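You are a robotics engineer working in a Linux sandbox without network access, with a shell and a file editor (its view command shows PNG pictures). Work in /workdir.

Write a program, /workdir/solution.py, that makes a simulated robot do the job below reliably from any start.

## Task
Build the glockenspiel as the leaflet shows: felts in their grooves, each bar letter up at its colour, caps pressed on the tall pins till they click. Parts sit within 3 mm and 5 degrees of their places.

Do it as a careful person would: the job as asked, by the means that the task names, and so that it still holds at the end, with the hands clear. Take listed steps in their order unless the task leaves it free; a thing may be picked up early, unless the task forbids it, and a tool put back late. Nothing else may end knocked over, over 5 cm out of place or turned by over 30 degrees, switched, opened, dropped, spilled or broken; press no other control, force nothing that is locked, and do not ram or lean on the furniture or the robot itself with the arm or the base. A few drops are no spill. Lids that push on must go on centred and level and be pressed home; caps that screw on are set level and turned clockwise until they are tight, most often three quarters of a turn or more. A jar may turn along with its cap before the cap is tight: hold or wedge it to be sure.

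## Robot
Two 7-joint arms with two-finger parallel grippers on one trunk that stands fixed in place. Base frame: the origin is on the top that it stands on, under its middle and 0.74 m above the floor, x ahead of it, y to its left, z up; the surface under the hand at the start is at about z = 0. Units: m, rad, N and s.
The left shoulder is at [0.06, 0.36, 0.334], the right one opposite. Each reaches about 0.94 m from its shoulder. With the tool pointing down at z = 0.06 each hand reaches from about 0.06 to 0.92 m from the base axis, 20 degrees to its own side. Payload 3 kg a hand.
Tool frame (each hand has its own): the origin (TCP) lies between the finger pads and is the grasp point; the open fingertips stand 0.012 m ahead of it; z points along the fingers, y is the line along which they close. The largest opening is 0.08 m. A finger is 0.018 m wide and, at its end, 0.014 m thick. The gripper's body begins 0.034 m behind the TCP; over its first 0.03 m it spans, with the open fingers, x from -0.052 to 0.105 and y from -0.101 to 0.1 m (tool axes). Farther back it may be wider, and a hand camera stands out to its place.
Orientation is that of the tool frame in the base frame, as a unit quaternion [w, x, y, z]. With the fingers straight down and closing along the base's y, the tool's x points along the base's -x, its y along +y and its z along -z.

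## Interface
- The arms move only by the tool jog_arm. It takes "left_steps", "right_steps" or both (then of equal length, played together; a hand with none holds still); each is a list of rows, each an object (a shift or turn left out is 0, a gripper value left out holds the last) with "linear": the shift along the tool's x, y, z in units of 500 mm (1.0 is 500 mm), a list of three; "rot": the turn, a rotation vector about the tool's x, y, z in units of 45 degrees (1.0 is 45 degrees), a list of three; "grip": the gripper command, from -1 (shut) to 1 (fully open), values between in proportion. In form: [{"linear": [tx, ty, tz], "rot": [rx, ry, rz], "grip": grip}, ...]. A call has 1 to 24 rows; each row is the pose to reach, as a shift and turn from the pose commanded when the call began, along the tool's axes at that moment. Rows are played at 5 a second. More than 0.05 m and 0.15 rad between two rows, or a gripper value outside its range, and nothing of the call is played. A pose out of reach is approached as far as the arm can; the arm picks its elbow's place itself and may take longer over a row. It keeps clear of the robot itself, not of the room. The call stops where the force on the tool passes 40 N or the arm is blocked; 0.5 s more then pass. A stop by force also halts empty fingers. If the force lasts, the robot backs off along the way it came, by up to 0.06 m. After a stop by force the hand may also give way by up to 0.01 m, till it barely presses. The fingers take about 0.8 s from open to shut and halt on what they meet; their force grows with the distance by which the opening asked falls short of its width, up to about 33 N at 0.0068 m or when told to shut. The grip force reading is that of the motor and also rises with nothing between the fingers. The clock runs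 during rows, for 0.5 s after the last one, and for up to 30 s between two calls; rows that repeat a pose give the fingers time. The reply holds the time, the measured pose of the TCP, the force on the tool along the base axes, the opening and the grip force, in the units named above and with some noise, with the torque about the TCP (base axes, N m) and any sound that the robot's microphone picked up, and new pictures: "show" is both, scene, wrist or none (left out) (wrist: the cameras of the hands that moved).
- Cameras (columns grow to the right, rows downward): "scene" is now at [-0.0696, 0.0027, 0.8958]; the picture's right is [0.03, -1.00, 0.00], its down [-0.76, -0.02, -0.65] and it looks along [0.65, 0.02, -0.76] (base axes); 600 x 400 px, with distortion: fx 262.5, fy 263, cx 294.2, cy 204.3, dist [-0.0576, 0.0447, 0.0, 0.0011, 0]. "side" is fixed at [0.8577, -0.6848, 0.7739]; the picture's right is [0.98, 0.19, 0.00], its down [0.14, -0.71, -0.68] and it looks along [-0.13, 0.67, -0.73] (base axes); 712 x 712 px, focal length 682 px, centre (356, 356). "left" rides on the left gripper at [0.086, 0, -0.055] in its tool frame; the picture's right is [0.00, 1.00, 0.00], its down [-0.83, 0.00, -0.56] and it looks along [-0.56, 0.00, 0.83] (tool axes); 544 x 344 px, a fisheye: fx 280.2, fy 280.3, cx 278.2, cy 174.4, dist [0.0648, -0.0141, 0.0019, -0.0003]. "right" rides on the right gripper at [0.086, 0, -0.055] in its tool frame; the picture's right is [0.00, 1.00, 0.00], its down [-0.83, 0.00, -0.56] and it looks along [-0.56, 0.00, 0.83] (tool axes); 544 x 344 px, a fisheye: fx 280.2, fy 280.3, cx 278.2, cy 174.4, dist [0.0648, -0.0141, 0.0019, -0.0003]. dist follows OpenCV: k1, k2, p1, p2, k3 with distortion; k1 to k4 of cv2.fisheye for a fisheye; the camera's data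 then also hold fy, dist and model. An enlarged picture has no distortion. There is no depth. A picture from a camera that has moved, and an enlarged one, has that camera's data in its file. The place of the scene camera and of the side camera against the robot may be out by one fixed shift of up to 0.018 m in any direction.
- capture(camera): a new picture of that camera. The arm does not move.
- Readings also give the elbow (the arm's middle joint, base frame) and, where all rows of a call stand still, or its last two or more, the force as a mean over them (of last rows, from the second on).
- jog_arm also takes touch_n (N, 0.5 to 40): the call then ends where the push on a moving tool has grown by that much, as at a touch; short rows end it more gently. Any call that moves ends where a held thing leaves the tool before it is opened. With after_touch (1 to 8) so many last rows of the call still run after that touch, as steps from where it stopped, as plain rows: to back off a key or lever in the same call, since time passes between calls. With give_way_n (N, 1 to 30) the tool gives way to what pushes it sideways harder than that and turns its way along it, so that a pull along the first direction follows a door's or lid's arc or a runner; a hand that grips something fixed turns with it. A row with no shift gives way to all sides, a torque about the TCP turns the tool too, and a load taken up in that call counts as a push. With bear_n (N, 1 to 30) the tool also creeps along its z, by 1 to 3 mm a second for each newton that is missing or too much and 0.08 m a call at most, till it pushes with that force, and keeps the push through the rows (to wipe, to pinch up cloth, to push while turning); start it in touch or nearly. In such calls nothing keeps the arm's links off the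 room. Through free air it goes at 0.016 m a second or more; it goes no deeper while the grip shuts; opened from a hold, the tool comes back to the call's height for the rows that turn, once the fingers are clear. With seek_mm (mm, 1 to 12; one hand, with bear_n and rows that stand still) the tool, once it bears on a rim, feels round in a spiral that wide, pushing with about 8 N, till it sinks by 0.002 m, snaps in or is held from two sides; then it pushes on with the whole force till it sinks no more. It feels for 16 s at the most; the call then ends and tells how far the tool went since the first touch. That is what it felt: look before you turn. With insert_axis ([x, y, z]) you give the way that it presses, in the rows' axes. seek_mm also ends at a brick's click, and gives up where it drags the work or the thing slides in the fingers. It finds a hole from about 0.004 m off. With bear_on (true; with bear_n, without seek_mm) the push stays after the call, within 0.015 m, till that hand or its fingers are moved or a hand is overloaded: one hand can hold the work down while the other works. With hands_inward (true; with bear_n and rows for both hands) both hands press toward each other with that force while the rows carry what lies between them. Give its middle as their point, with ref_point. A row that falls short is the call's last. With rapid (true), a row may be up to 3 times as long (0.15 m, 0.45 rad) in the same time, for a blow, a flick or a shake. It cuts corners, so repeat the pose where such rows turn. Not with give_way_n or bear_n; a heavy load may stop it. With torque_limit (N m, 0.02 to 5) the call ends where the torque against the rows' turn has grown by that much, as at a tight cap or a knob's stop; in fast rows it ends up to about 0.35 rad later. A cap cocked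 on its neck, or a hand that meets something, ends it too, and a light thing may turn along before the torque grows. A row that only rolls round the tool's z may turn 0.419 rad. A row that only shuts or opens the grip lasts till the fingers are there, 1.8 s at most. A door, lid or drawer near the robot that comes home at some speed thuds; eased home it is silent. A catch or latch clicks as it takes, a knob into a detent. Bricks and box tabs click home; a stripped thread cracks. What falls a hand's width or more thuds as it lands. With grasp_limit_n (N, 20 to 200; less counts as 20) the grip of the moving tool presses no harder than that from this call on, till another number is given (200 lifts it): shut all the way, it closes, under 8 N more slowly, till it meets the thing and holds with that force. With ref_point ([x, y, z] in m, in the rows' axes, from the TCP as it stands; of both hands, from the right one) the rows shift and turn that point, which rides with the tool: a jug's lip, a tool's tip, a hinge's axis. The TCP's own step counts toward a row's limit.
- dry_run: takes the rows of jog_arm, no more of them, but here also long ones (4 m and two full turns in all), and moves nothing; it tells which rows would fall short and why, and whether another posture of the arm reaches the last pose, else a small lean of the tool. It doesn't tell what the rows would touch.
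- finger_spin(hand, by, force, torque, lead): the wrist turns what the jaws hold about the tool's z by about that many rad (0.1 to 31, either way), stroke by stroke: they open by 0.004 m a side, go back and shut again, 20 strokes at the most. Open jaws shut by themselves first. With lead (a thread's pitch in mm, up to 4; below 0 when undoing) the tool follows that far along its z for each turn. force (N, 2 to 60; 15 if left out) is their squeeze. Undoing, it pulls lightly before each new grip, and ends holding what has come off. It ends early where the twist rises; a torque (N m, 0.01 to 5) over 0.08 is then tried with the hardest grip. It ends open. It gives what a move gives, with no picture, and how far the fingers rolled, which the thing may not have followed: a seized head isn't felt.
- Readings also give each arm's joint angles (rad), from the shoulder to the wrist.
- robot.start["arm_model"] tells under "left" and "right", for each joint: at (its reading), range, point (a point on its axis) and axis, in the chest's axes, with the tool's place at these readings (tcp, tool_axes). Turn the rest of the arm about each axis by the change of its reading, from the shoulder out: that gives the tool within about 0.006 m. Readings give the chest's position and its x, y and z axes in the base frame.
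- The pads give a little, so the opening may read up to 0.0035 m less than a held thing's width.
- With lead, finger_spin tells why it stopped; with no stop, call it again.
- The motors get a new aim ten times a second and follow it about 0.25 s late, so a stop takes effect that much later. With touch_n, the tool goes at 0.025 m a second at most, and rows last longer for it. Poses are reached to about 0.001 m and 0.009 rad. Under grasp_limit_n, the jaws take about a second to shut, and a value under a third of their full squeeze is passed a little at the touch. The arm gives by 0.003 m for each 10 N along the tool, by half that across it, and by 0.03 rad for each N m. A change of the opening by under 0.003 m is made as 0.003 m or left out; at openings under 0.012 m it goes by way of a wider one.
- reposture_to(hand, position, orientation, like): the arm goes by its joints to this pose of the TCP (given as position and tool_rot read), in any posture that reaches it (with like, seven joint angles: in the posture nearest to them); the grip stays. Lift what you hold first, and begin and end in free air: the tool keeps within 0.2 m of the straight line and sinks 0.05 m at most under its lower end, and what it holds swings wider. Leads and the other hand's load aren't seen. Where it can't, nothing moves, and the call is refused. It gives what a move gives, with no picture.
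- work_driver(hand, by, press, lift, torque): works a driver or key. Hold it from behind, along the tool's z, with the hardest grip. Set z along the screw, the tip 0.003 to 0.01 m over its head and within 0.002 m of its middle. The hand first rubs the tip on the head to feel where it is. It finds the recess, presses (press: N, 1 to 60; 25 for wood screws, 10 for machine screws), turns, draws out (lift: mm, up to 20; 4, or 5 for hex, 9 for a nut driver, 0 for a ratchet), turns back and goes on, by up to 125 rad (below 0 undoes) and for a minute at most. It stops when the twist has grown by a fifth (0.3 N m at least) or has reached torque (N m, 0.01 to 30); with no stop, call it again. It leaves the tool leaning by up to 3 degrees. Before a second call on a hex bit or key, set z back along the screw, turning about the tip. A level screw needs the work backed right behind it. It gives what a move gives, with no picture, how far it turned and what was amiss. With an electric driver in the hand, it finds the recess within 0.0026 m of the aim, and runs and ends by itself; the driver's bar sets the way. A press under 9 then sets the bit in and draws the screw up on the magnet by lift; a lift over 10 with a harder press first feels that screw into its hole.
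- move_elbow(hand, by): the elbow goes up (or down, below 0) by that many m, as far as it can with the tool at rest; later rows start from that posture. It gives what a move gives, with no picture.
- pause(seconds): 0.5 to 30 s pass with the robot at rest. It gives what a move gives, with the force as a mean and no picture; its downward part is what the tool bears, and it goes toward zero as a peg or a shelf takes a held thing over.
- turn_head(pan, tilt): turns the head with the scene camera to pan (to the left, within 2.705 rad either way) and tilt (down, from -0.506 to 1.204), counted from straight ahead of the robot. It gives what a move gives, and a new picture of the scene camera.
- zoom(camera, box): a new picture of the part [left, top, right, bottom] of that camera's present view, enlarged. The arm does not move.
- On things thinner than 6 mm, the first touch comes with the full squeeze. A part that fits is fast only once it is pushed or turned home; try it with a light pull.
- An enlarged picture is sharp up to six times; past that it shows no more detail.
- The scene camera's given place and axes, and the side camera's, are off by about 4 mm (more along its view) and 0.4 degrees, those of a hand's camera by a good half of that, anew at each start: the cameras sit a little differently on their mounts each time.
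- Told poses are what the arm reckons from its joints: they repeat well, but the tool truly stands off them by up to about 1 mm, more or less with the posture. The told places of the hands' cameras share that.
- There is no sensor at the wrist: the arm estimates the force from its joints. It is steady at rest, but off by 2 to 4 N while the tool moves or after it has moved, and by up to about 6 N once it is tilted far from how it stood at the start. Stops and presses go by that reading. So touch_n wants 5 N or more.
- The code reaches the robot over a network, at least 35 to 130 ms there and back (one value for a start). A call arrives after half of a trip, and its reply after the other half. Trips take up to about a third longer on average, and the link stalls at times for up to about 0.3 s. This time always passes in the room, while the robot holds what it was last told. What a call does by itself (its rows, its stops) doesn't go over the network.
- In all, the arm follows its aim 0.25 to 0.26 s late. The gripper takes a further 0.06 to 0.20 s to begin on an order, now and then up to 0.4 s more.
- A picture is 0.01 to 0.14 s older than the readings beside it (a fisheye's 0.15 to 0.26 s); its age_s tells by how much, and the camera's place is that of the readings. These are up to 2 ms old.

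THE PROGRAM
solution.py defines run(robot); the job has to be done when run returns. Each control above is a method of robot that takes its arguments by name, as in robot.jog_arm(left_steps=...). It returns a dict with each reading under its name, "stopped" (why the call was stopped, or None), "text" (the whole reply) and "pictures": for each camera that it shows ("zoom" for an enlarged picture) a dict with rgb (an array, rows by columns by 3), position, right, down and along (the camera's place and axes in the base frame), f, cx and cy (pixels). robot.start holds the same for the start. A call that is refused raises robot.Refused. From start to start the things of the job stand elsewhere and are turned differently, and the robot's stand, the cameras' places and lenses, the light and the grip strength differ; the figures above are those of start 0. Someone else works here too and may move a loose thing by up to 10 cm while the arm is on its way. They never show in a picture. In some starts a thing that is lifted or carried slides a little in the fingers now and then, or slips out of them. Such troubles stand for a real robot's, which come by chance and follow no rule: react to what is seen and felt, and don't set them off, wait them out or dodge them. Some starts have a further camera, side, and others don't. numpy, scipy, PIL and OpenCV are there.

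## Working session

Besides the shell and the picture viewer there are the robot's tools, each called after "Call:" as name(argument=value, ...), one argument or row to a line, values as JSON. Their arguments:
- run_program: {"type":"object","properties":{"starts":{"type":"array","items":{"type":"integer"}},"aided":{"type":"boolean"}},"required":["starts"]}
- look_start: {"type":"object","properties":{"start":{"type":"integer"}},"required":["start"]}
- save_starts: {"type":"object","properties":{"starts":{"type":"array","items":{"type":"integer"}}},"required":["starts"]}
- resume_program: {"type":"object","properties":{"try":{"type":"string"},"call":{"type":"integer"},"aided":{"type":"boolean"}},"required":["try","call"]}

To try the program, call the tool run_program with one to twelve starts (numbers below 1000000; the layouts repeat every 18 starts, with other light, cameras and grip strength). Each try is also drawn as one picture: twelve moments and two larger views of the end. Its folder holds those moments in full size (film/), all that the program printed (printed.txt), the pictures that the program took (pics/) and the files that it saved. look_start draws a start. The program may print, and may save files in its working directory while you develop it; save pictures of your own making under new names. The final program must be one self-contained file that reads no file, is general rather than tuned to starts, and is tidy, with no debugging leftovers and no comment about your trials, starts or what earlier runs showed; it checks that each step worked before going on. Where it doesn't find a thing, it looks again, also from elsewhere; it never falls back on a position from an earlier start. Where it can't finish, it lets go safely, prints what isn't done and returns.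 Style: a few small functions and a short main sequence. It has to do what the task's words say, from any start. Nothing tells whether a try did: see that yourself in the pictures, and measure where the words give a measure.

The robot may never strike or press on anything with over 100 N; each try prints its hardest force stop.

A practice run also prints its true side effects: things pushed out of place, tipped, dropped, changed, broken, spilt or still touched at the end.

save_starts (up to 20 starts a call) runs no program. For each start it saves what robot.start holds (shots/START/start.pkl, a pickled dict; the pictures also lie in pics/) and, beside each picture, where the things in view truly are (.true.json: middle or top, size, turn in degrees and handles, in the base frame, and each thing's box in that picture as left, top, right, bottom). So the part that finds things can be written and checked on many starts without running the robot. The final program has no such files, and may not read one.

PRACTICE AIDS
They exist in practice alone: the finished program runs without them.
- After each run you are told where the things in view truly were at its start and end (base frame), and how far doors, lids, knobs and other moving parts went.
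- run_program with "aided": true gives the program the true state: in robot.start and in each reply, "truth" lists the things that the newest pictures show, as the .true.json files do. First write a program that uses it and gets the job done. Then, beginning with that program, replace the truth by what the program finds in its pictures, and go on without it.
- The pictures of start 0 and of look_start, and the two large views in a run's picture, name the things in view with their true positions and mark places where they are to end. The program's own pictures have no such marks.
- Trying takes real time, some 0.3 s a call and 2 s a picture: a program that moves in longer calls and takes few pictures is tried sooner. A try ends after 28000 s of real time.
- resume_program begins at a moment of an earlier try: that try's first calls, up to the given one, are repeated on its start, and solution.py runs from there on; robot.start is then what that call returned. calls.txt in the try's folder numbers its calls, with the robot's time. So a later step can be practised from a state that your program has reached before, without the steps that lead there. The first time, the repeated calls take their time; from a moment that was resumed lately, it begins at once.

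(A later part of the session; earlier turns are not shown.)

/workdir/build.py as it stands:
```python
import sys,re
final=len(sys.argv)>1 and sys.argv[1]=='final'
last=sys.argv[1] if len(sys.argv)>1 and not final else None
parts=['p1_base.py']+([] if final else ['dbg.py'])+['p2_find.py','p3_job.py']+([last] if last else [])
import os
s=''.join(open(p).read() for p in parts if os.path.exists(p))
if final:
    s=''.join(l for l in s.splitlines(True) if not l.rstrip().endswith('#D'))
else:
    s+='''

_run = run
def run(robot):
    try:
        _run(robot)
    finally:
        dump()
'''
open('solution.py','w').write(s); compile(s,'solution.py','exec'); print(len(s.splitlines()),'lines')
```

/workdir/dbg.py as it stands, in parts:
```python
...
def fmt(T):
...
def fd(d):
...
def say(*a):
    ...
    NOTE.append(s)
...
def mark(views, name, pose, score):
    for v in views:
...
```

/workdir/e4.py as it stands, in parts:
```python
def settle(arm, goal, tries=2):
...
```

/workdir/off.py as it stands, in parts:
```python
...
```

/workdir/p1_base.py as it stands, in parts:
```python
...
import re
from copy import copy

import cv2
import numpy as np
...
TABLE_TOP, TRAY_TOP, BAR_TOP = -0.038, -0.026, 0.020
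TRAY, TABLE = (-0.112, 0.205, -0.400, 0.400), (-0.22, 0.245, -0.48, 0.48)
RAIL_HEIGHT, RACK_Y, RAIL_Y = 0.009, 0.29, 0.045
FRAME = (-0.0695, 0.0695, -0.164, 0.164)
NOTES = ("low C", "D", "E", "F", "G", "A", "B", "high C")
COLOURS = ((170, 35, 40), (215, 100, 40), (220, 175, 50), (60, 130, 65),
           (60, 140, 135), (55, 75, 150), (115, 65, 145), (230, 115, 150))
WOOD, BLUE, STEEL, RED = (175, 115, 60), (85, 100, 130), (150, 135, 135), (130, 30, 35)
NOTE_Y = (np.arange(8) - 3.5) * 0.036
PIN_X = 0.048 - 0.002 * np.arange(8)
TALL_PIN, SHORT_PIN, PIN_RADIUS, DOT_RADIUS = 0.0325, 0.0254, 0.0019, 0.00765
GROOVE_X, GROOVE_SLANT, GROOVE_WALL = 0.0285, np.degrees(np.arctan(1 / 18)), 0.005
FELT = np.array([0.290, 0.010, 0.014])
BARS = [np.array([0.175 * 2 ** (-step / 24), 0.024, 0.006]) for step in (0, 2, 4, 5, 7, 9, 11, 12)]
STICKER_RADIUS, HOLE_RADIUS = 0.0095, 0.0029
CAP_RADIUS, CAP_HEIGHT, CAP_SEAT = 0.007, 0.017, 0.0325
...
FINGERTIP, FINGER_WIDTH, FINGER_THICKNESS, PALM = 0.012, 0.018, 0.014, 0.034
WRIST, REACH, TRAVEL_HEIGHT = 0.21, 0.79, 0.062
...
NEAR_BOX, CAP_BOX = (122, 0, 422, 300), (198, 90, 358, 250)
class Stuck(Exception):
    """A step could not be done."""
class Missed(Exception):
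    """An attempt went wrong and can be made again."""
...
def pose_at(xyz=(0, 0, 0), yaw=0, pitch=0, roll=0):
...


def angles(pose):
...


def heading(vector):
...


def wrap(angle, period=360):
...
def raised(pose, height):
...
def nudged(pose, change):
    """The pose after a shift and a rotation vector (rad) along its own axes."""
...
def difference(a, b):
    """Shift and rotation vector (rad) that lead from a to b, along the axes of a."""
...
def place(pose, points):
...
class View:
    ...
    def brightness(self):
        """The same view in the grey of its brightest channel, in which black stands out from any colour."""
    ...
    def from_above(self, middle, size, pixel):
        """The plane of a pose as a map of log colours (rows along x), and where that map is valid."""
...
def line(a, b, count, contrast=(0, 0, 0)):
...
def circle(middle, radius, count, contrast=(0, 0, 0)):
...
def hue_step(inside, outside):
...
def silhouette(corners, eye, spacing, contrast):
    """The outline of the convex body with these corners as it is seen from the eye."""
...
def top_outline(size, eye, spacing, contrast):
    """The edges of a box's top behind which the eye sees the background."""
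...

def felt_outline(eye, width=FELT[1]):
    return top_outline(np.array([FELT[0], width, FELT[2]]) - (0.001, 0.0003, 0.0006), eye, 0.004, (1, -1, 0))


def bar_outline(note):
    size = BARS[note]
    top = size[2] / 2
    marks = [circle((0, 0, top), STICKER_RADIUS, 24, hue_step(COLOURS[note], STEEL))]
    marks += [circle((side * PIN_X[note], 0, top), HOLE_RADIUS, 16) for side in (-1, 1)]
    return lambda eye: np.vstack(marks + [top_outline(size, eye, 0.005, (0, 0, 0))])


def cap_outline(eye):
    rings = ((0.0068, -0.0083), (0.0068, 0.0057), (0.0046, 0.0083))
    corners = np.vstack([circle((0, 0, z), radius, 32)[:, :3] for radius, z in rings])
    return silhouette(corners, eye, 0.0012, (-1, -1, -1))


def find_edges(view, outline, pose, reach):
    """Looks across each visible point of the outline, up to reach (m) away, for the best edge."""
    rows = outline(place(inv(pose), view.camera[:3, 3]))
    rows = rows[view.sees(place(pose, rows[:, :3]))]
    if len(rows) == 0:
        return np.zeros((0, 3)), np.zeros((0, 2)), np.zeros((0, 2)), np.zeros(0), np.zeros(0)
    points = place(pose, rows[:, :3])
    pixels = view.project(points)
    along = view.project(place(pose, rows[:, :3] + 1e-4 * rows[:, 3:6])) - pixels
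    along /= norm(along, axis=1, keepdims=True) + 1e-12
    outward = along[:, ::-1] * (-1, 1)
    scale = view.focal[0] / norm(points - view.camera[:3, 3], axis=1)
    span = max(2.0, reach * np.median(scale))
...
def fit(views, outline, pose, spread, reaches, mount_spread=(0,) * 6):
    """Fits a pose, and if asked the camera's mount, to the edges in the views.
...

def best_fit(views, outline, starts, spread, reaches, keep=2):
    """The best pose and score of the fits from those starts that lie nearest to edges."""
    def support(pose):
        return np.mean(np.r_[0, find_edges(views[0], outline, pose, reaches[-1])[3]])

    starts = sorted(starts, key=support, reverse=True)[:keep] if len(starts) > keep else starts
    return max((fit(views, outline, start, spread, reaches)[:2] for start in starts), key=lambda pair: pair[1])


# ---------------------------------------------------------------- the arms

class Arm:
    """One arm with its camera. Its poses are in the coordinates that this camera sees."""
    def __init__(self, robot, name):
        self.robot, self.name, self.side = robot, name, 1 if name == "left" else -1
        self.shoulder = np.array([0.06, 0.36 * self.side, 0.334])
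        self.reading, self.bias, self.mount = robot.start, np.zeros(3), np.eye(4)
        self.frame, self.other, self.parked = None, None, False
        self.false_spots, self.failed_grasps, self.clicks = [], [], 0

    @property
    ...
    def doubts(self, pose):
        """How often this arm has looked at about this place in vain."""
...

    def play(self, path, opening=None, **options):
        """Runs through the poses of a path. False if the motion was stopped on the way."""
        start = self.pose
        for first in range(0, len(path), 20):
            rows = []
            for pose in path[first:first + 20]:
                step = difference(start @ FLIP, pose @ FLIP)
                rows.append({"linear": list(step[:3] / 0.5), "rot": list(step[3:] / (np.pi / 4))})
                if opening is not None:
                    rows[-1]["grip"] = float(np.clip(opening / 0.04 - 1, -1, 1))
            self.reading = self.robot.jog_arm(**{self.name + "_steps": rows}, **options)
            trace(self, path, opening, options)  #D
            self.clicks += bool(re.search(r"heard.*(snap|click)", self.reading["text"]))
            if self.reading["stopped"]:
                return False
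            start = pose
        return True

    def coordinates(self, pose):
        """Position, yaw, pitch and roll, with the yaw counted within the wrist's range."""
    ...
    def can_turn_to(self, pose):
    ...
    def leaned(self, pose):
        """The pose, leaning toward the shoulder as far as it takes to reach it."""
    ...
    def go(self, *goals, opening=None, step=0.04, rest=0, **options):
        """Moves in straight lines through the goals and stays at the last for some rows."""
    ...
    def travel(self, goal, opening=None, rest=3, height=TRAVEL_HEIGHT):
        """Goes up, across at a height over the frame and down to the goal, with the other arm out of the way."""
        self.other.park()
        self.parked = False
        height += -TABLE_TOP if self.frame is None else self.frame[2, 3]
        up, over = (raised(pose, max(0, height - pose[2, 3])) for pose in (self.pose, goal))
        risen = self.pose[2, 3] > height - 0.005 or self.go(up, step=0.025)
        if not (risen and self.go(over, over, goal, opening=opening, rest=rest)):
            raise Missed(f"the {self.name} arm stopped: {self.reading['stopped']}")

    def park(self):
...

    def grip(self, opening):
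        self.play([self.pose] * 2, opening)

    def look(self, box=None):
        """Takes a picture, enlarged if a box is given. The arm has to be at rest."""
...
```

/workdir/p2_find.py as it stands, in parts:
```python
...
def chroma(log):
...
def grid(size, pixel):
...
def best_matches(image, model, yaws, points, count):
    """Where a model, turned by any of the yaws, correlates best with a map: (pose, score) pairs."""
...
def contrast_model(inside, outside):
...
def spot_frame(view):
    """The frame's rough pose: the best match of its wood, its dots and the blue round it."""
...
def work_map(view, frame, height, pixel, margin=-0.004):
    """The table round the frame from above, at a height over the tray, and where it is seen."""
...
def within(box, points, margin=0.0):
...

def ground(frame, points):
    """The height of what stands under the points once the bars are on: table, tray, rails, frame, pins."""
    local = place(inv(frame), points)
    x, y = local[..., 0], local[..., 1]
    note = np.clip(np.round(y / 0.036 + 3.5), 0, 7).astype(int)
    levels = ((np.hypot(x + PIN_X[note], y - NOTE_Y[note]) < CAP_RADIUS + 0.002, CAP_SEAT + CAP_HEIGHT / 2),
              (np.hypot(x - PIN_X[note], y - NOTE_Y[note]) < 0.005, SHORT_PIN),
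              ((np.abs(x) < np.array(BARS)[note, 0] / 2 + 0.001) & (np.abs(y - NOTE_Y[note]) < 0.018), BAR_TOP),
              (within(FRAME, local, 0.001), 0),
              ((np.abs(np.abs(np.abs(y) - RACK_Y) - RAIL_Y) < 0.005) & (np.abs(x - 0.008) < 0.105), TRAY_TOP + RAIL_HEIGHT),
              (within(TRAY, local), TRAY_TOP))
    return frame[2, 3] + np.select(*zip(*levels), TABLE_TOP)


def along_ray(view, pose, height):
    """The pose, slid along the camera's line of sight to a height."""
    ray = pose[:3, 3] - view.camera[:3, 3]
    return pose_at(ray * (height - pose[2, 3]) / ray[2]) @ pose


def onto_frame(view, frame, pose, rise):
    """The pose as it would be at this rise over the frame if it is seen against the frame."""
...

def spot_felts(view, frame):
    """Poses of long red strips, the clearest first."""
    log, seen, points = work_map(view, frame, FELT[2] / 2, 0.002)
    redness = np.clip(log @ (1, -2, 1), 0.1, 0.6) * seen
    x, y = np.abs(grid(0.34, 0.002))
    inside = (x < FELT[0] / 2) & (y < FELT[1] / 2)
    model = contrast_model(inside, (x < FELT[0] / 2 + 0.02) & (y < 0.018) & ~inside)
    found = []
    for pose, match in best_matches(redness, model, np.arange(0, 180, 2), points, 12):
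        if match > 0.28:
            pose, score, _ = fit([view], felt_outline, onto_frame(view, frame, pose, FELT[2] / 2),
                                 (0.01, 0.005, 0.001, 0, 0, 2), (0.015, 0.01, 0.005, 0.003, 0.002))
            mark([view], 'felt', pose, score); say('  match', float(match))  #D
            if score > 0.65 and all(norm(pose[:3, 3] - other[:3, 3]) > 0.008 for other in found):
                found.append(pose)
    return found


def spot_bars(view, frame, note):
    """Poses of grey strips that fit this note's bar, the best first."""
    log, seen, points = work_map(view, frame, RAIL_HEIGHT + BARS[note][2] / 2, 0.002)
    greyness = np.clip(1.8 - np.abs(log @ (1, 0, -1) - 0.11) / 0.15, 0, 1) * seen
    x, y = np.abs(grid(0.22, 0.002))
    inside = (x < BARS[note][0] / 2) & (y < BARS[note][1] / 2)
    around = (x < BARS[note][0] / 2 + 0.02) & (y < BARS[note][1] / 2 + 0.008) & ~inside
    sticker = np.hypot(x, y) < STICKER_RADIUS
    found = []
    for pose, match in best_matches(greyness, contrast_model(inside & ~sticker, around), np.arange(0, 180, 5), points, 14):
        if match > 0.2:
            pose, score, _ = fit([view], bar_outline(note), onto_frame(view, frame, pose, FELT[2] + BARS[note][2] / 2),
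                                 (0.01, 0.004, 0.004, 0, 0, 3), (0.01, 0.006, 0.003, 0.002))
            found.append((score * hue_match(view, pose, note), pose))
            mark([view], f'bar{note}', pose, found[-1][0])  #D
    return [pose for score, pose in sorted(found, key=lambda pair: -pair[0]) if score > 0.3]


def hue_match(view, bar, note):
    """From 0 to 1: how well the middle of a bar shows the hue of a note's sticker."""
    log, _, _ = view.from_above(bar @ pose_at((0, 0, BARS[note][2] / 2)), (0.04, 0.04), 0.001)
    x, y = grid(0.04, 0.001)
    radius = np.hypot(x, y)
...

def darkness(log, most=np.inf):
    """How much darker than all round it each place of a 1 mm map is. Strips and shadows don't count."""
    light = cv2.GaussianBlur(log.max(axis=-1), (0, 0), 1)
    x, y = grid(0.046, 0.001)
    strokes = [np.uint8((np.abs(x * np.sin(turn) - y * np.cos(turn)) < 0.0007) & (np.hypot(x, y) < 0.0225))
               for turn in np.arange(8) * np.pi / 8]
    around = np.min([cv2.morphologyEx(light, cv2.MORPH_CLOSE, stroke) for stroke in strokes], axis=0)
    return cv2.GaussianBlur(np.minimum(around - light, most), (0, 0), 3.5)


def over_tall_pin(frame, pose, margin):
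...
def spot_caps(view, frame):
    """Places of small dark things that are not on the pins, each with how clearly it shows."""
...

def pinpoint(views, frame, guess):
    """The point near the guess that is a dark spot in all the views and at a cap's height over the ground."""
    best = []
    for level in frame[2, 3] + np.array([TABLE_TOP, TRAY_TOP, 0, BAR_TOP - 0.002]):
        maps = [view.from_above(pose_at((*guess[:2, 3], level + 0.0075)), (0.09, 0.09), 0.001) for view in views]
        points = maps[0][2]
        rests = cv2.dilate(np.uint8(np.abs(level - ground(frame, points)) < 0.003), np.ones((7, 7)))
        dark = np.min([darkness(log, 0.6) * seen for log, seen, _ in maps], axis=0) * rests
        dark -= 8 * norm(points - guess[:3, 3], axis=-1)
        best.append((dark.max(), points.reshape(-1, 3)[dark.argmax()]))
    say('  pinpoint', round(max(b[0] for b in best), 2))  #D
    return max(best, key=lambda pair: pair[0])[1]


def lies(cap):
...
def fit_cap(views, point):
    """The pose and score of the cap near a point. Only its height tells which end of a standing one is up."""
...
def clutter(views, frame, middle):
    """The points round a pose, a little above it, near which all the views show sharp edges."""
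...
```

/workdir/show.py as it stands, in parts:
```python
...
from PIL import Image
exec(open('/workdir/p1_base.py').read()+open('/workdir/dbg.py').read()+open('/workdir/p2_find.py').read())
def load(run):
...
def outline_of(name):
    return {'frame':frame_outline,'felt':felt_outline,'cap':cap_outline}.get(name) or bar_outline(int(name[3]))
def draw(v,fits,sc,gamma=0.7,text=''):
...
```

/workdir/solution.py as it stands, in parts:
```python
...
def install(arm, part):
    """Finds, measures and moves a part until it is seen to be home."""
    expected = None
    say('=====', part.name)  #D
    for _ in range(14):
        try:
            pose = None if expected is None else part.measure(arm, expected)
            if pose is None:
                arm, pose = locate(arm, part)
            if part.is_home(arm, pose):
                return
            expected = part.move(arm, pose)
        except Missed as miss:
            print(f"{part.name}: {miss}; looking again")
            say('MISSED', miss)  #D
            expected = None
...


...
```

View /workdir/tmp/m1.png

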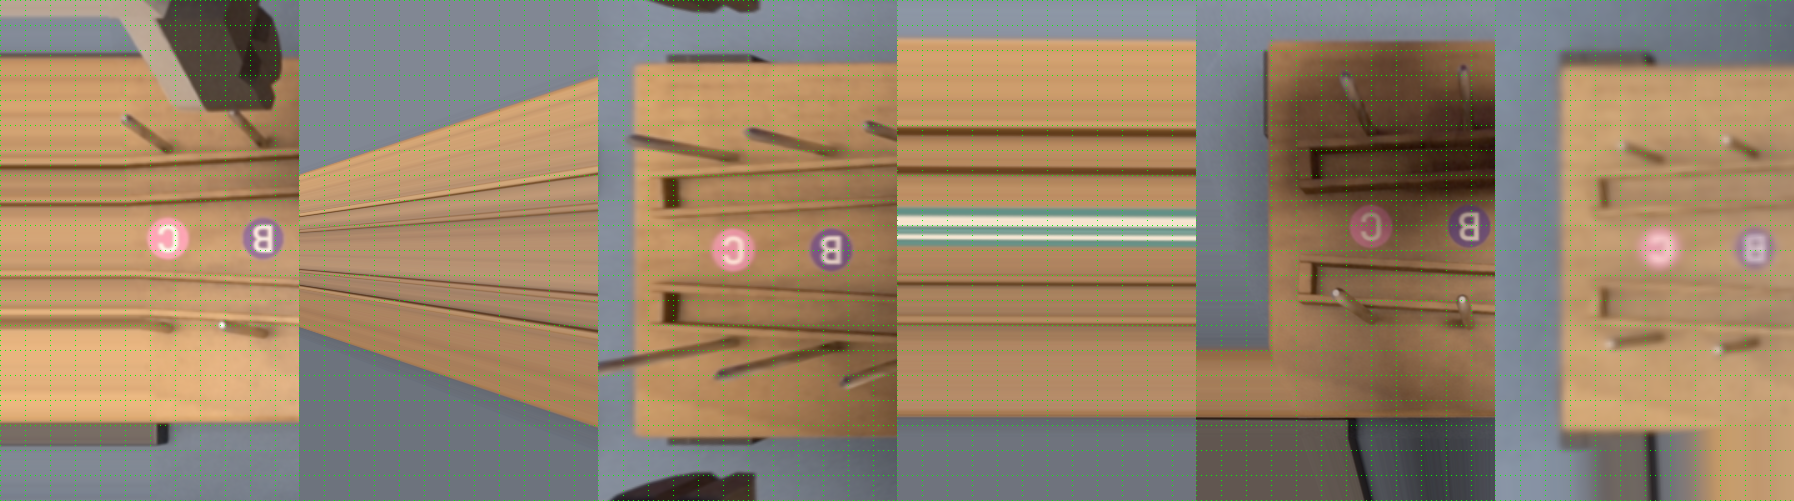

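```bash
cd /workdir && python3 - <<'E'
import re
def sub(path, old, new, count=1):
    s=open(path).read()
    assert s.count(old)>=1, (path, old[:60])
    assert count!=1 or s.count(old)==1, (path, old[:60], s.count(old))
    open(path,'w').write(s.replace(old,new))
def between(path, a, b, new):
    s=open(path).read()
    i=s.index(a); j=s.index(b,i) if b else len(s)
    open(path,'w').write(s[:i]+new+s[j:])
open('ed.py','w').write('''
def sub(path, old, new, count=1):
    s=open(path).read()
    assert s.count(old)>=1, (path, old[:60])
    assert count!=1 or s.count(old)==1, (path, old[:60], s.count(old))
    open(path,'w').write(s.replace(old,new))
def between(path, a, b, new):
    s=open(path).read()
    i=s.index(a); j=s.index(b,i) if b else len(s)
    open(path,'w').write(s[:i]+new+s[j:])
''')
P1,P2,P3='p1_base.py','p2_find.py','p3_job.py'
# ---- outlines
between(P1,'def felt_outline','def cap_outline','''def felt_outline(eye, width=FELT[1]):
    return top_outline(np.array([FELT[0], width, FELT[2]]) - (0.001, 0.0003, 0.0006), eye, 0.004, (1, -1, 0))


def box_corners(size):
    return np.array(list(product((-1, 1), repeat=3))) * size / 2


def fallen_felt_outline(eye):
    return silhouette(box_corners(FELT - 0.0006), eye, 0.006, (1, -1, 0))


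def bar_outline(note, fallen=False):
    """The holes and the edges of the face that is turned to the eye, and the sticker if it is on that face."""
    size = BARS[note]
    sticker = circle((0, 0, size[2] / 2), STICKER_RADIUS, 24, hue_step(COLOURS[note], STEEL))
    holes = np.vstack([circle((side * PIN_X[note], 0, size[2] / 2), HOLE_RADIUS, 16) for side in (-1, 1)])

    def outline(eye):
        turn = np.array([1, 1, 1] if eye[2] > 0 else [1, -1, -1])
        eye = eye * turn
        rows = [silhouette(box_corners(size), eye, 0.005, (0, 0, 0)) if fallen else top_outline(size, eye, 0.005, (0, 0, 0))]
        if eye[2] > 0.25 * norm(eye):
            rows += [holes, sticker] if turn[2] > 0 else [holes]
        return np.vstack(rows) * np.r_[turn, turn, 1, 1, 1]

    return outline


''')
sub(P1,'from copy import copy\n','from copy import copy\nfrom itertools import product\n')
between(P1,'def best_fit','# ---------------------------------------------------------------- the arms','')
sub(P1,"self.frame, self.other, self.parked = None, None, False\n        self.false_spots, self.failed_grasps, self.clicks = [], [], 0",
"self.frame, self.other, self.parked = None, None, False\n        self.load, self.way_back, self.clicks = 0, None, 0\n        self.fitted, self.false_spots, self.failed_grasps = [], [], []")
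sub(P1,'''            if self.reading["stopped"]:
''','''            if self.load and abs(self.opening - self.load) > 0.0012:
                self.load = self.opening if self.opening > 0.002 else 0
                raise Missed("it has shifted in the fingers" if self.load else "it has slipped out of the fingers")
            if self.reading["stopped"]:
''')
sub(P1,'''    def grip(self, opening):
''','''    def grip(self, opening):
        self.load = 0
''')
sub(P1,'''raise Missed(f"the {self.name} arm stopped: {self.reading['stopped']}")''','''raise Missed(f"the {self.name} arm was stopped on its way")''')
sub(P1,'''TRAY, TABLE = (-0.112, 0.205, -0.400, 0.400), (-0.22, 0.245, -0.48, 0.48)
RAIL_HEIGHT, RACK_Y, RAIL_Y = 0.009, 0.29, 0.045
''','''TRAY, TABLE = (-0.112, 0.205, -0.400, 0.400), (-0.22, 0.245, -0.48, 0.48)
RAIL_HEIGHT, RACK_Y, RAIL_Y, BRACKET_HEIGHT = 0.009, 0.29, 0.045, 0.012
''')
# ---- ground
between(P2,'def ground(','def along_ray','''def fixtures():
    """The tray, its rails and brackets, and the frame with its grooves and pins, as (pose, size) of their tops."""
    tops = [((np.mean(TRAY[:2]), 0, TRAY_TOP), np.diff(TRAY)[::2], 0), ((0, 0, 0), np.diff(FRAME)[::2], 0)]
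    for a, b in product((-1, 1), repeat=2):
        tops.append(((0.008, a * RACK_Y + b * RAIL_Y, TRAY_TOP + RAIL_HEIGHT), (0.21, 0.008), 0))
        tops.append(((a * 0.0555, b * 0.15, TRAY_TOP + BRACKET_HEIGHT), (0.046, 0.046), 0))
    for side, height in ((-1, TALL_PIN), (1, SHORT_PIN)):
        tops.append(((side * GROOVE_X, 0, GROOVE_WALL + 0.0015), (0.017, 0.298), side * GROOVE_SLANT))
        tops += [((side * x, y, height), (0.006, 0.006), 0) for x, y in zip(PIN_X, NOTE_Y)]
    return [(pose_at(middle, yaw), np.r_[size, 0]) for middle, size, yaw in tops]


FIXTURES = fixtures()


def ground(arm, points):
    """The height of what stands under the points: the table, a fixture or a part that is fitted already."""
    local = place(inv(arm.frame), points)
    heights = np.full(local.shape[:-1], TABLE_TOP)
    for pose, size in FIXTURES + [(part.seat, part.size) for part in arm.fitted]:
        x, y, _ = np.moveaxis(np.abs((local - pose[:3, 3]) @ pose[:3, :3]) - size / 2, -1, 0)
        heights = np.where((x < 0.001) & (y < 0.001), np.maximum(heights, pose[2, 3] + size[2] / 2), heights)
    return arm.frame[2, 3] + heights


''')
between(P2,'def spot_felts','def darkness','''def spot_felts(view, frame):
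    """Poses of long red strips, each with how clearly it shows."""
    log, seen, points = work_map(view, frame, FELT[2] / 2, 0.002)
    redness = np.clip(log @ (1, -2, 1), 0.1, 0.6) * seen
    x, y = np.abs(grid(0.34, 0.002))
    inside = (x < FELT[0] / 2) & (y < FELT[1] / 2)
    model = contrast_model(inside, (x < FELT[0] / 2 + 0.02) & (y < 0.018) & ~inside)
    for pose, match in best_matches(redness, model, np.arange(0, 180, 2), points, 12):
        if match > 0.25:
            pose, score, _ = fit([view], felt_outline, onto_frame(view, frame, pose, FELT[2] / 2),
                                 (0.01, 0.005, 0.001, 0, 0, 2), (0.015, 0.01, 0.005, 0.003, 0.002))
            mark([view], 'felt', pose, score); say('  match', float(match))  #D
            if score > 0.35:
                yield pose, score


def spot_bars(view, frame, note):
    """Poses of grey strips that may be this note's bar, either side up, each with how well it fits."""
    log, seen, points = work_map(view, frame, RAIL_HEIGHT + BARS[note][2] / 2, 0.002)
    greyness = np.clip(1.8 - np.abs(log @ (1, 0, -1) - 0.11) / 0.15, 0, 1) * seen
    x, y = np.abs(grid(0.22, 0.002))
    inside = (x < BARS[note][0] / 2) & (y < BARS[note][1] / 2)
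    around = (x < BARS[note][0] / 2 + 0.02) & (y < BARS[note][1] / 2 + 0.008) & ~inside
    sticker = np.hypot(x, y) < STICKER_RADIUS
    for pose, match in best_matches(greyness, contrast_model(inside & ~sticker, around), np.arange(0, 180, 5), points, 20):
        for roll, weight in ((0, 1), (180, 0.6)) if match > 0.15 else ():
            start = onto_frame(view, frame, pose, FELT[2] + BARS[note][2] / 2) @ pose_at(roll=roll)
            bar, score, _ = fit([view], bar_outline(note), start, (0.01, 0.004, 0.004, 0, 0, 3), (0.01, 0.006, 0.003, 0.002))
            score *= weight * face_match(view, bar, note)
            if score > 0.2:
                mark([view], f'bar{note}', bar, score)  #D
                yield bar, score


def face_match(view, bar, note):
    """From 0 to 1: how well the middle of a bar shows the hue of a note's sticker, or none if it is the underside."""
    side = np.sign(place(inv(bar), view.camera[:3, 3])[2])
    log, _, _ = view.from_above(bar @ pose_at((0, 0, side * BARS[note][2] / 2)), (0.04, 0.04), 0.001)
    x, y = grid(0.04, 0.001)
    radius = np.hypot(x, y)
    step = chroma(log[radius < 0.008].mean(axis=0) - log[(radius > 0.012) & (abs(y) < 0.008)].mean(axis=0))
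    hue = hue_step(COLOURS[note], STEEL)
    return np.clip(step @ hue / norm(hue) / max(norm(step), 0.08) if side > 0 else 1.5 - norm(step) / 0.08, 0, 1)


def fit_fallen(views, wide, guess, part):
    """The pose and score of a strip that may lean and lie on any side, from its rough pose in a wide view."""
    def fitted(start, reaches):
        pose, score, _ = fit(views, part.fallen_outline, start, (0.006, 0.005, 0.005, 15, 4, 3), reaches)
        return pose, score

    def best(fits, count):
        return sorted(fits, key=lambda pair: -pair[1])[:count]

    ends = [[along_ray(wide, guess @ pose_at((side * part.size[0] / 2, 0, 0)), guess[2, 3] + rise)[:3, 3]
             for rise in np.arange(-0.036, 0.05, 0.012)] for side in (-1, 1)]
    starts = [pose_at((a + b) / 2, heading(b - a), np.degrees(np.arcsin((a - b)[2] / norm(a - b))), roll)
              for a, b in product(*ends) if abs(a[2] - b[2]) < 0.05 for roll in (0, 50, -50)]
    rough = best([fitted(start, (0.006, 0.004, 0.002)) for start in starts], 6)
    return best([fitted(pose @ pose_at(roll=roll), (0.004, 0.003, 0.002, 0.001))
                 for pose, _ in rough for roll in range(0, part.symmetry, 45)], 48)


''')
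sub(P2,"def pinpoint(views, frame, guess):","def pinpoint(arm, views, guess):")
sub(P2,"for level in frame[2, 3] + np.array([TABLE_TOP, TRAY_TOP, 0, BAR_TOP - 0.002]):","for level in arm.frame[2, 3] + np.array([TABLE_TOP, TRAY_TOP, 0, BAR_TOP - 0.002]):")
sub(P2,"np.abs(level - ground(frame, points))","np.abs(level - ground(arm, points))")
E
cat > p3_job.py <<'E'


# ---------------------------------------------------------------- looking for things

def find_frame(arm):
    for x, y in ((0.58, 0.04), (0.66, 0.15), (0.52, -0.05)):
        arm.travel(pose_at((x, y * arm.side, 0.28), pitch=12), opening=0.08)
        view = arm.look()
        frame, score, _ = fit([view], frame_outline, spot_frame(view), (0.01, 0.01, 0, 0, 0, 3), (0.008, 0.006, 0.004, 0.002))
        mark([view], 'frame', frame, score)  #D
        if score > 0.48:
            return frame
    raise Stuck("the frame was not found")


def calibrate(arm):
    """Looks at the frame from several sides to learn its exact pose and how the camera sits."""
    frame, views = find_frame(arm), []
    for x, y, z, yaw, pitch in ((0, 0, 0.13, 0, 25), (0, -0.03, 0.09, -90, 0), (0, 0.03, 0.09, 90, 0),
                                (0.02, -0.08, 0.09, 0, 0), (0.02, 0.08, 0.09, 0, 0)):
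        arm.travel(arm.leaned(frame @ pose_at((x, y * arm.side, z), yaw * arm.side, pitch)))
        views.append(arm.look(NEAR_BOX))
    frame, score, change = fit(views, frame_outline, frame, (0.005, 0.005, 0.0005, 0, 0, 2),
                               (0.005, 0.005, 0.003, 0.002, 0.001, 0.0006), (0.003,) * 3 + (0.4,) * 3)
    mark(views, 'frame', frame, score); say('mount', fd(change))  #D
    if score < 0.4:
        raise Stuck("the frame could not be measured")
    arm.frame, arm.mount = frame, nudged(arm.mount, change)


def locate(arm, part, lost_at):
    """Looks for a part from one viewpoint after another. Returns the arm that has it in view, and its pose."""
    viewpoints = [(eye, x, y * eye.side) for x, y in (part.viewpoint, (0.0, 0.25), (0.1, 0.3), (0.05, 0.05))
                  for eye in (arm, arm.other)]
    if lost_at is not None:
        x, y, _ = place(inv(arm.frame), lost_at[:3, 3])
        viewpoints.insert(0, (arm, x + 0.03, y))
    for eye, x, y in viewpoints:
        eye.travel(eye.leaned(eye.frame @ pose_at((x, y, 0.22), pitch=8)), opening=0.08)
        view = eye.look()
        guesses = [pose for pose in part.spot(eye, view) if place(inv(eye.frame), pose[:3, 3])[1] * eye.side > -0.15]
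        for guess in guesses[:3]:
            pose = part.measure(eye, guess, view)
            if pose is not None:
                return eye, pose
    raise Stuck(f"{part.name} was not found")


def lengthwise(pose):
    """The pose of a long thing, turned end for end if its x points to the right or back to the robot."""
    return pose if pose[0, 0] + pose[1, 0] > 0 else pose @ pose_at(yaw=180)


def is_near(pose, seat, limits):
    """Whether a long thing is off its seat by less than the limits (m, degrees) on all six counts."""
    change = difference(seat, pose if pose[:3, 0] @ seat[:3, 0] > 0 else pose @ pose_at(yaw=180))
    return np.all(np.abs(np.r_[change[:3], np.degrees(change[3:])]) < limits)


def in_line(pose, other):
    """Whether two long things lie along the same line."""
    x, y, z = np.abs(place(inv(other), pose[:3, 3]))
    return x < 0.05 and y < 0.007 and z < 0.012 and abs(pose[:3, 0] @ other[:3, 0]) > 0.998


# ---------------------------------------------------------------- handling things

def needed_lift(arm, hand, width, opening, floor=-1):
    """How far the hand has to be raised to keep its fingers and its body off the ground."""
    out = np.linspace(width / 2, opening / 2 + FINGER_THICKNESS + 0.001, 7)
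    fingers = [(y, -FINGERTIP - 0.0008) for y in out] + [(out[-1] + 0.004, 0), (out[-1] + 0.009, 0.01), (out[-1] + 0.014, 0.02)]
    fingers = [(x, side * y, z) for x in np.linspace(-0.01, 0.01, 5) for y, z in fingers for side in (-1, 1)]
    body = [(x, y, PALM - 0.002) for x in np.linspace(-0.025, 0.025, 8) for y in np.linspace(-0.103, 0.103, 27)]
    camera = [(x, y, PALM + 0.011) for x in np.linspace(-0.105, 0.052, 19) for y in np.linspace(-0.03, 0.03, 7)]
    points = place(hand, fingers + body + camera)
    return max(0, np.max(np.maximum(ground(arm, points), floor) - points[:, 2]))


def grasp(arm, hand, narrowest, widest):
    """Comes in to the pose, feeling for anything in the way, and shuts the fingers on something of this width."""
    arm.failed_grasps.append(hand)
    if not arm.go(hand, step=0.005, rest=1, touch_n=7):
        if difference(hand, arm.pose)[2] > 0.004:
            arm.go(arm.pose @ pose_at((0, 0, 0.02)))
            raise Missed("the fingers met something on their way")
        arm.go(arm.pose @ pose_at((0, 0, 0.001)))
    opening = arm.opening
    arm.grip(0)
    width = arm.opening
    if not narrowest - 0.004 < width < widest + 0.0005:
        arm.grip(opening)
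        raise Missed(f"the fingers shut to {width * 1000:.0f} mm")
    arm.failed_grasps.pop()
    arm.load = width


def put_back(arm, height=TRAVEL_HEIGHT + 0.02):
    """Sets down what the hand holds at the place that was chosen for it, feeling for the ground."""
    arm.travel(raised(arm.way_back, 0.03), rest=0, height=height)
    arm.go(arm.way_back, step=0.004, rest=1, touch_n=6)
    arm.grip(max(arm.opening + 0.012, 0.028))


def hand_over(giver, part, held, roll):
    """Passes a strip that is held the wrong side up to the other hand. Returns its pose in that hand."""
    taker, hold = giver.other, part.other_hold(held)
    meeting = pose_at((0.03, 0, 0.15))
    giver.travel(giver.frame @ meeting @ pose_at(roll=-giver.side * roll / 2) @ inv(held), height=0.15)
    hand = taker.frame @ meeting @ pose_at(roll=giver.side * roll / 2) @ hold
    taker.parked = False
    taker.go(hand @ pose_at((0, 0, 0.12)), hand @ pose_at((0, 0, 0.04)), opening=part.size[1] + 0.018, rest=1)
    grasp(taker, hand, part.size[1], part.size[1])
    taker.way_back = part.rest_for(taker, inv(hold))
    giver.grip(giver.opening + 0.018)
    giver.go(giver.pose @ pose_at((0, 0, 0.12)))
    return inv(hold)


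# ---------------------------------------------------------------- the parts
# Each part can spot itself in a wide view, measure its pose from close by, tell whether it is
# home, and make one move toward home, which returns the pose where it should lie afterwards.

class Strip:
    """What felts and bars have in common: however they lie or lean, they can be measured and taken."""

    rest = None

    def is_new(self, arm, pose):
        return not any(in_line(pose, arm.frame @ part.seat) for part in arm.fitted if type(part) is type(self))

    def spot(self, arm, view):
        found = []
        for pose, _ in sorted(self.candidates(arm, view), key=lambda spot: -spot[1] * 0.5 ** arm.doubts(spot[0])):
            if self.is_new(arm, pose) and not any(in_line(pose, other) for other in found):
                found.append(lengthwise(pose))
        return found

    def look_across(self, arm, guess):
        views = []
        for turn in (-90, 90):
            yaw = wrap(angles(guess)[0] + 90 * arm.side, 180) - 90 * arm.side + turn
            arm.travel(arm.leaned(pose_at(guess[:3, 3], yaw) @ pose_at((-0.03, 0, 0.1))), opening=0.08)
            views.append(arm.look(self.box))
        return views

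    def measure_fallen(self, arm, views, wide, guess):
        fits = [(pose, score * self.likeness(views, pose)) for pose, score in fit_fallen(views, wide, guess, self)
                if self.is_new(arm, pose)]
        pose, score = max(fits, key=lambda pair: pair[1], default=(guess, 0))
        mark(views, 'f' + self.tag, pose, score)  #D
        if score > 0.45:
            return lengthwise(pose)
        arm.false_spots.append(guess)

    def plan_grasp(self, arm, strip):
        """The hand's pose and opening that get a deep grip near the usual place and touch nothing else."""
        yaw, pitch, roll = angles(strip)
        usual, plans = self.hold[0, 3], []
        for turn, along, lean in product((0, 180), np.arange(-6, 7) * self.size[0] / 16, {0, round(wrap(roll, 90)), -12, 12}):
            middle = pose_at(place(strip, (usual * np.cos(np.radians(turn)) + along, 0, 0)), yaw, pitch, np.clip(lean, -18, 18))
            middle = arm.leaned(middle @ pose_at(yaw=turn))
            _, width, height = np.abs(middle[:3, :3].T @ strip[:3, :3]) @ (0, *self.size[1:])
            depth = self.hold[2, 3] if abs(wrap(roll, self.symmetry)) < 8 else FINGERTIP - min(height / 2 - 0.0003, 0.008)
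            hand = middle @ pose_at((0, 0, depth))
            if abs(place(inv(strip), middle[:3, 3])[0]) < self.size[0] / 2 - 0.012 and arm.can_turn_to(hand):
                for margin in (0.016, 0.007):
                    lift = needed_lift(arm, hand, width, width + margin)
                    cost = (max(0, lift - 0.001) / 0.001 + abs(along) / 0.02 + abs(wrap(lean - roll, 90)) / 10
                            + turn / 90 - margin / 0.01 + 4 * arm.failures(hand))
                    plans.append((cost, raised(hand, max(0, lift - 0.001)), width + margin))
                    plans[-1] += ((turn, round(along * 1000), lean, round(lift * 1000, 1), margin),)  #D
        say('  plan', *[(round(float(c), 2), fmt(h), k) for c, h, o, k in sorted(plans, key=lambda plan: plan[0])[:1]])  #D
        return min(plans, key=lambda plan: plan[0])[1:3]

    def rest_for(self, arm, held, lean=0):
        return arm.leaned(arm.frame @ self.rest_place(arm) @ pose_at((0, 0, -0.002), roll=lean) @ inv(held))

    def move(self, arm, strip):
        """Fits a strip that comes up squarely, turns over one that is the wrong side up, sets down any other."""
        hand, opening = self.plan_grasp(arm, strip)
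        arm.travel(raised(hand, 0.035), opening=opening, rest=1)
        grasp(arm, hand, min(self.size), norm(self.size[1:]))
        self.note_rest(arm, strip)
        seen = inv(hand) @ strip
        yaw, pitch, seen_roll = angles(seen)
        rolls = [roll for roll in (0, 90, 180, -90) if abs(self.size[1 + roll % 180 // 90] - 0.0012 - arm.opening) < 0.0012]
        roll = wrap(min(rolls, key=lambda roll: abs(wrap(roll - seen_roll)), default=seen_roll), self.symmetry)
        held = pose_at(seen[:3, 3], yaw, pitch)
        say('  held', seen, 'w', arm.opening, 'roll', float(roll))  #D
        arm.way_back = self.rest_for(arm, held, np.clip(-roll, -20, 20) if abs(roll) < 0.4 * self.symmetry else 0)
        square = rolls and abs(pitch) < 4 and abs(abs(held[0, 3]) + self.hold[0, 3]) < self.leeway
        if square and abs(roll) == self.symmetry / 2:
            seated = self.fit_in(arm.other, hand_over(arm, self, lengthwise(held), abs(roll)))
        else:
            seated = square and roll == 0 and self.fit_in(arm, held)
        return arm.frame @ self.seat if seated else None


class Felt(Strip):
    size, symmetry, viewpoint, box = FELT, 180, (0.06, 0.02), None
    hold, leeway, fallen_outline = pose_at((-0.072, 0, 0.012)), 0.005, staticmethod(fallen_felt_outline)
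    tag = 'felt'  #D

    def __init__(self, side):
        self.name = "the near felt" if side < 0 else "the far felt"
        self.seat = pose_at((side * GROOVE_X, 0, FELT[2] / 2), 90 + side * GROOVE_SLANT)

    def candidates(self, arm, view):
        """The felt that is nearest to the frame is in the way of the other, so it comes first."""
        return [(felt, min(score, 0.7) - norm((felt - arm.frame)[:2, 3])) for felt, score in spot_felts(view, arm.frame)]

    def likeness(self, views, felt):
        return 1

    def measure(self, arm, guess, wide=None):
        views = self.look_across(arm, guess)
        felt, score, _ = fit(views, felt_outline, pose_at(guess[:3, 3], angles(guess)[0]),
                             (0.005, 0.005, 0.005, 0, 2, 2), (0.008, 0.005, 0.003, 0.002, 0.001))
        mark(views, 'felt', felt, score)  #D
        if score > 0.72 or score > 0.55 and self.is_home(arm, felt):
            return felt
        return self.measure_fallen(arm, views, wide or views[0], guess)

    def is_home(self, arm, felt):
        say('  off seat', fd(difference(arm.frame @ self.seat, lengthwise(felt))))  #D
        return is_near(felt, arm.frame @ self.seat, (0.003, 0.0015, 0.0025, 5, 0.7, 0.7))

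    def note_rest(self, arm, felt):
        """A felt is set down where it was first found."""
        if self.rest is None:
            x, y, _ = place(inv(arm.frame), felt[:3, 3])
            self.rest = pose_at((x, y, TRAY_TOP + FELT[2] / 2), angles(felt)[0])

    def rest_place(self, arm):
        return self.rest if arm.side < 0 else self.rest @ pose_at(yaw=180)

    def rest_for(self, arm, held, lean=0):
        return super().rest_for(arm, lengthwise(held), lean)

    def other_hold(self, held):
        return pose_at(yaw=180) @ self.hold

    def in_hand(self, arm, guess):
        view = arm.look(NEAR_BOX)
        felt, score, _ = fit([view], lambda eye: felt_outline(eye, arm.opening + 0.0003), view.hand @ guess,
                             (0.005, 0.0003, 0.001, 0, 1, 0.3), (0.006, 0.004, 0.002, 0.001, 0.0006))
        mark([view], 'felt', felt, score); say('  in hand', inv(view.hand) @ felt)  #D
        if score < 0.5 or not is_near(inv(view.hand) @ felt, inv(self.hold), (0.008, 0.001, 0.004, 1, 2, 1)):
            raise Missed("it does not lie in the fingers as it should")
        return inv(view.hand) @ felt

    def tuck(self, arm, seat, held):
        """Dips one lower edge into the groove, slides it into the groove's corner and rolls it upright."""
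        foot = pose_at((0, 0, -FELT[2] / 2))
        above, dipped, *path = (seat @ foot @ pose_at(np.array(mm) / 1000, roll=roll) @ inv(held @ foot) for *mm, roll in (
            (2.2, 2.2, 14, 8), (2.2, 2.2, 2.8, 8), (-2.2, -2.0, 2.8, 8), (-1.5, -1.0, 0.5, 3), (0, 0, -2, 0)))
        arm.go(raised(seat @ inv(held), 0.02), above, dipped, step=0.004, rest=1, touch_n=7)
        if arm.pose[2, 3] < dipped[2, 3] + 0.0035:
            arm.go(*path, step=0.0015, rest=2)
        say('  depth', 1000 * (arm.pose[2, 3] - path[-1][2, 3]))  #D
        return arm.pose[2, 3] < path[-1][2, 3] + 0.002

    def fit_in(self, arm, held):
        seat, held = arm.frame @ self.seat @ pose_at(yaw=90 + 90 * arm.side), lengthwise(held)
        for _ in range(3):
            arm.travel(raised(seat @ inv(held), 0.042))
            held = self.in_hand(arm, held)
            if self.tuck(arm, seat, held):
                arm.go(seat @ inv(held))
                arm.grip(0.018)
                return True
        return False


class Bar(Strip):
    symmetry, viewpoint, box = 360, (-0.01, RACK_Y), NEAR_BOX
    hold, leeway = pose_at((0, 0, 0.0093)), 0.024

    def __init__(self, note):
        self.name, self.note, self.size = f"bar {NOTES[note]}", note, BARS[note]
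        self.outline, self.fallen_outline = bar_outline(note), bar_outline(note, fallen=True)
        self.seat = pose_at((0, NOTE_Y[note], FELT[2] + self.size[2] / 2))
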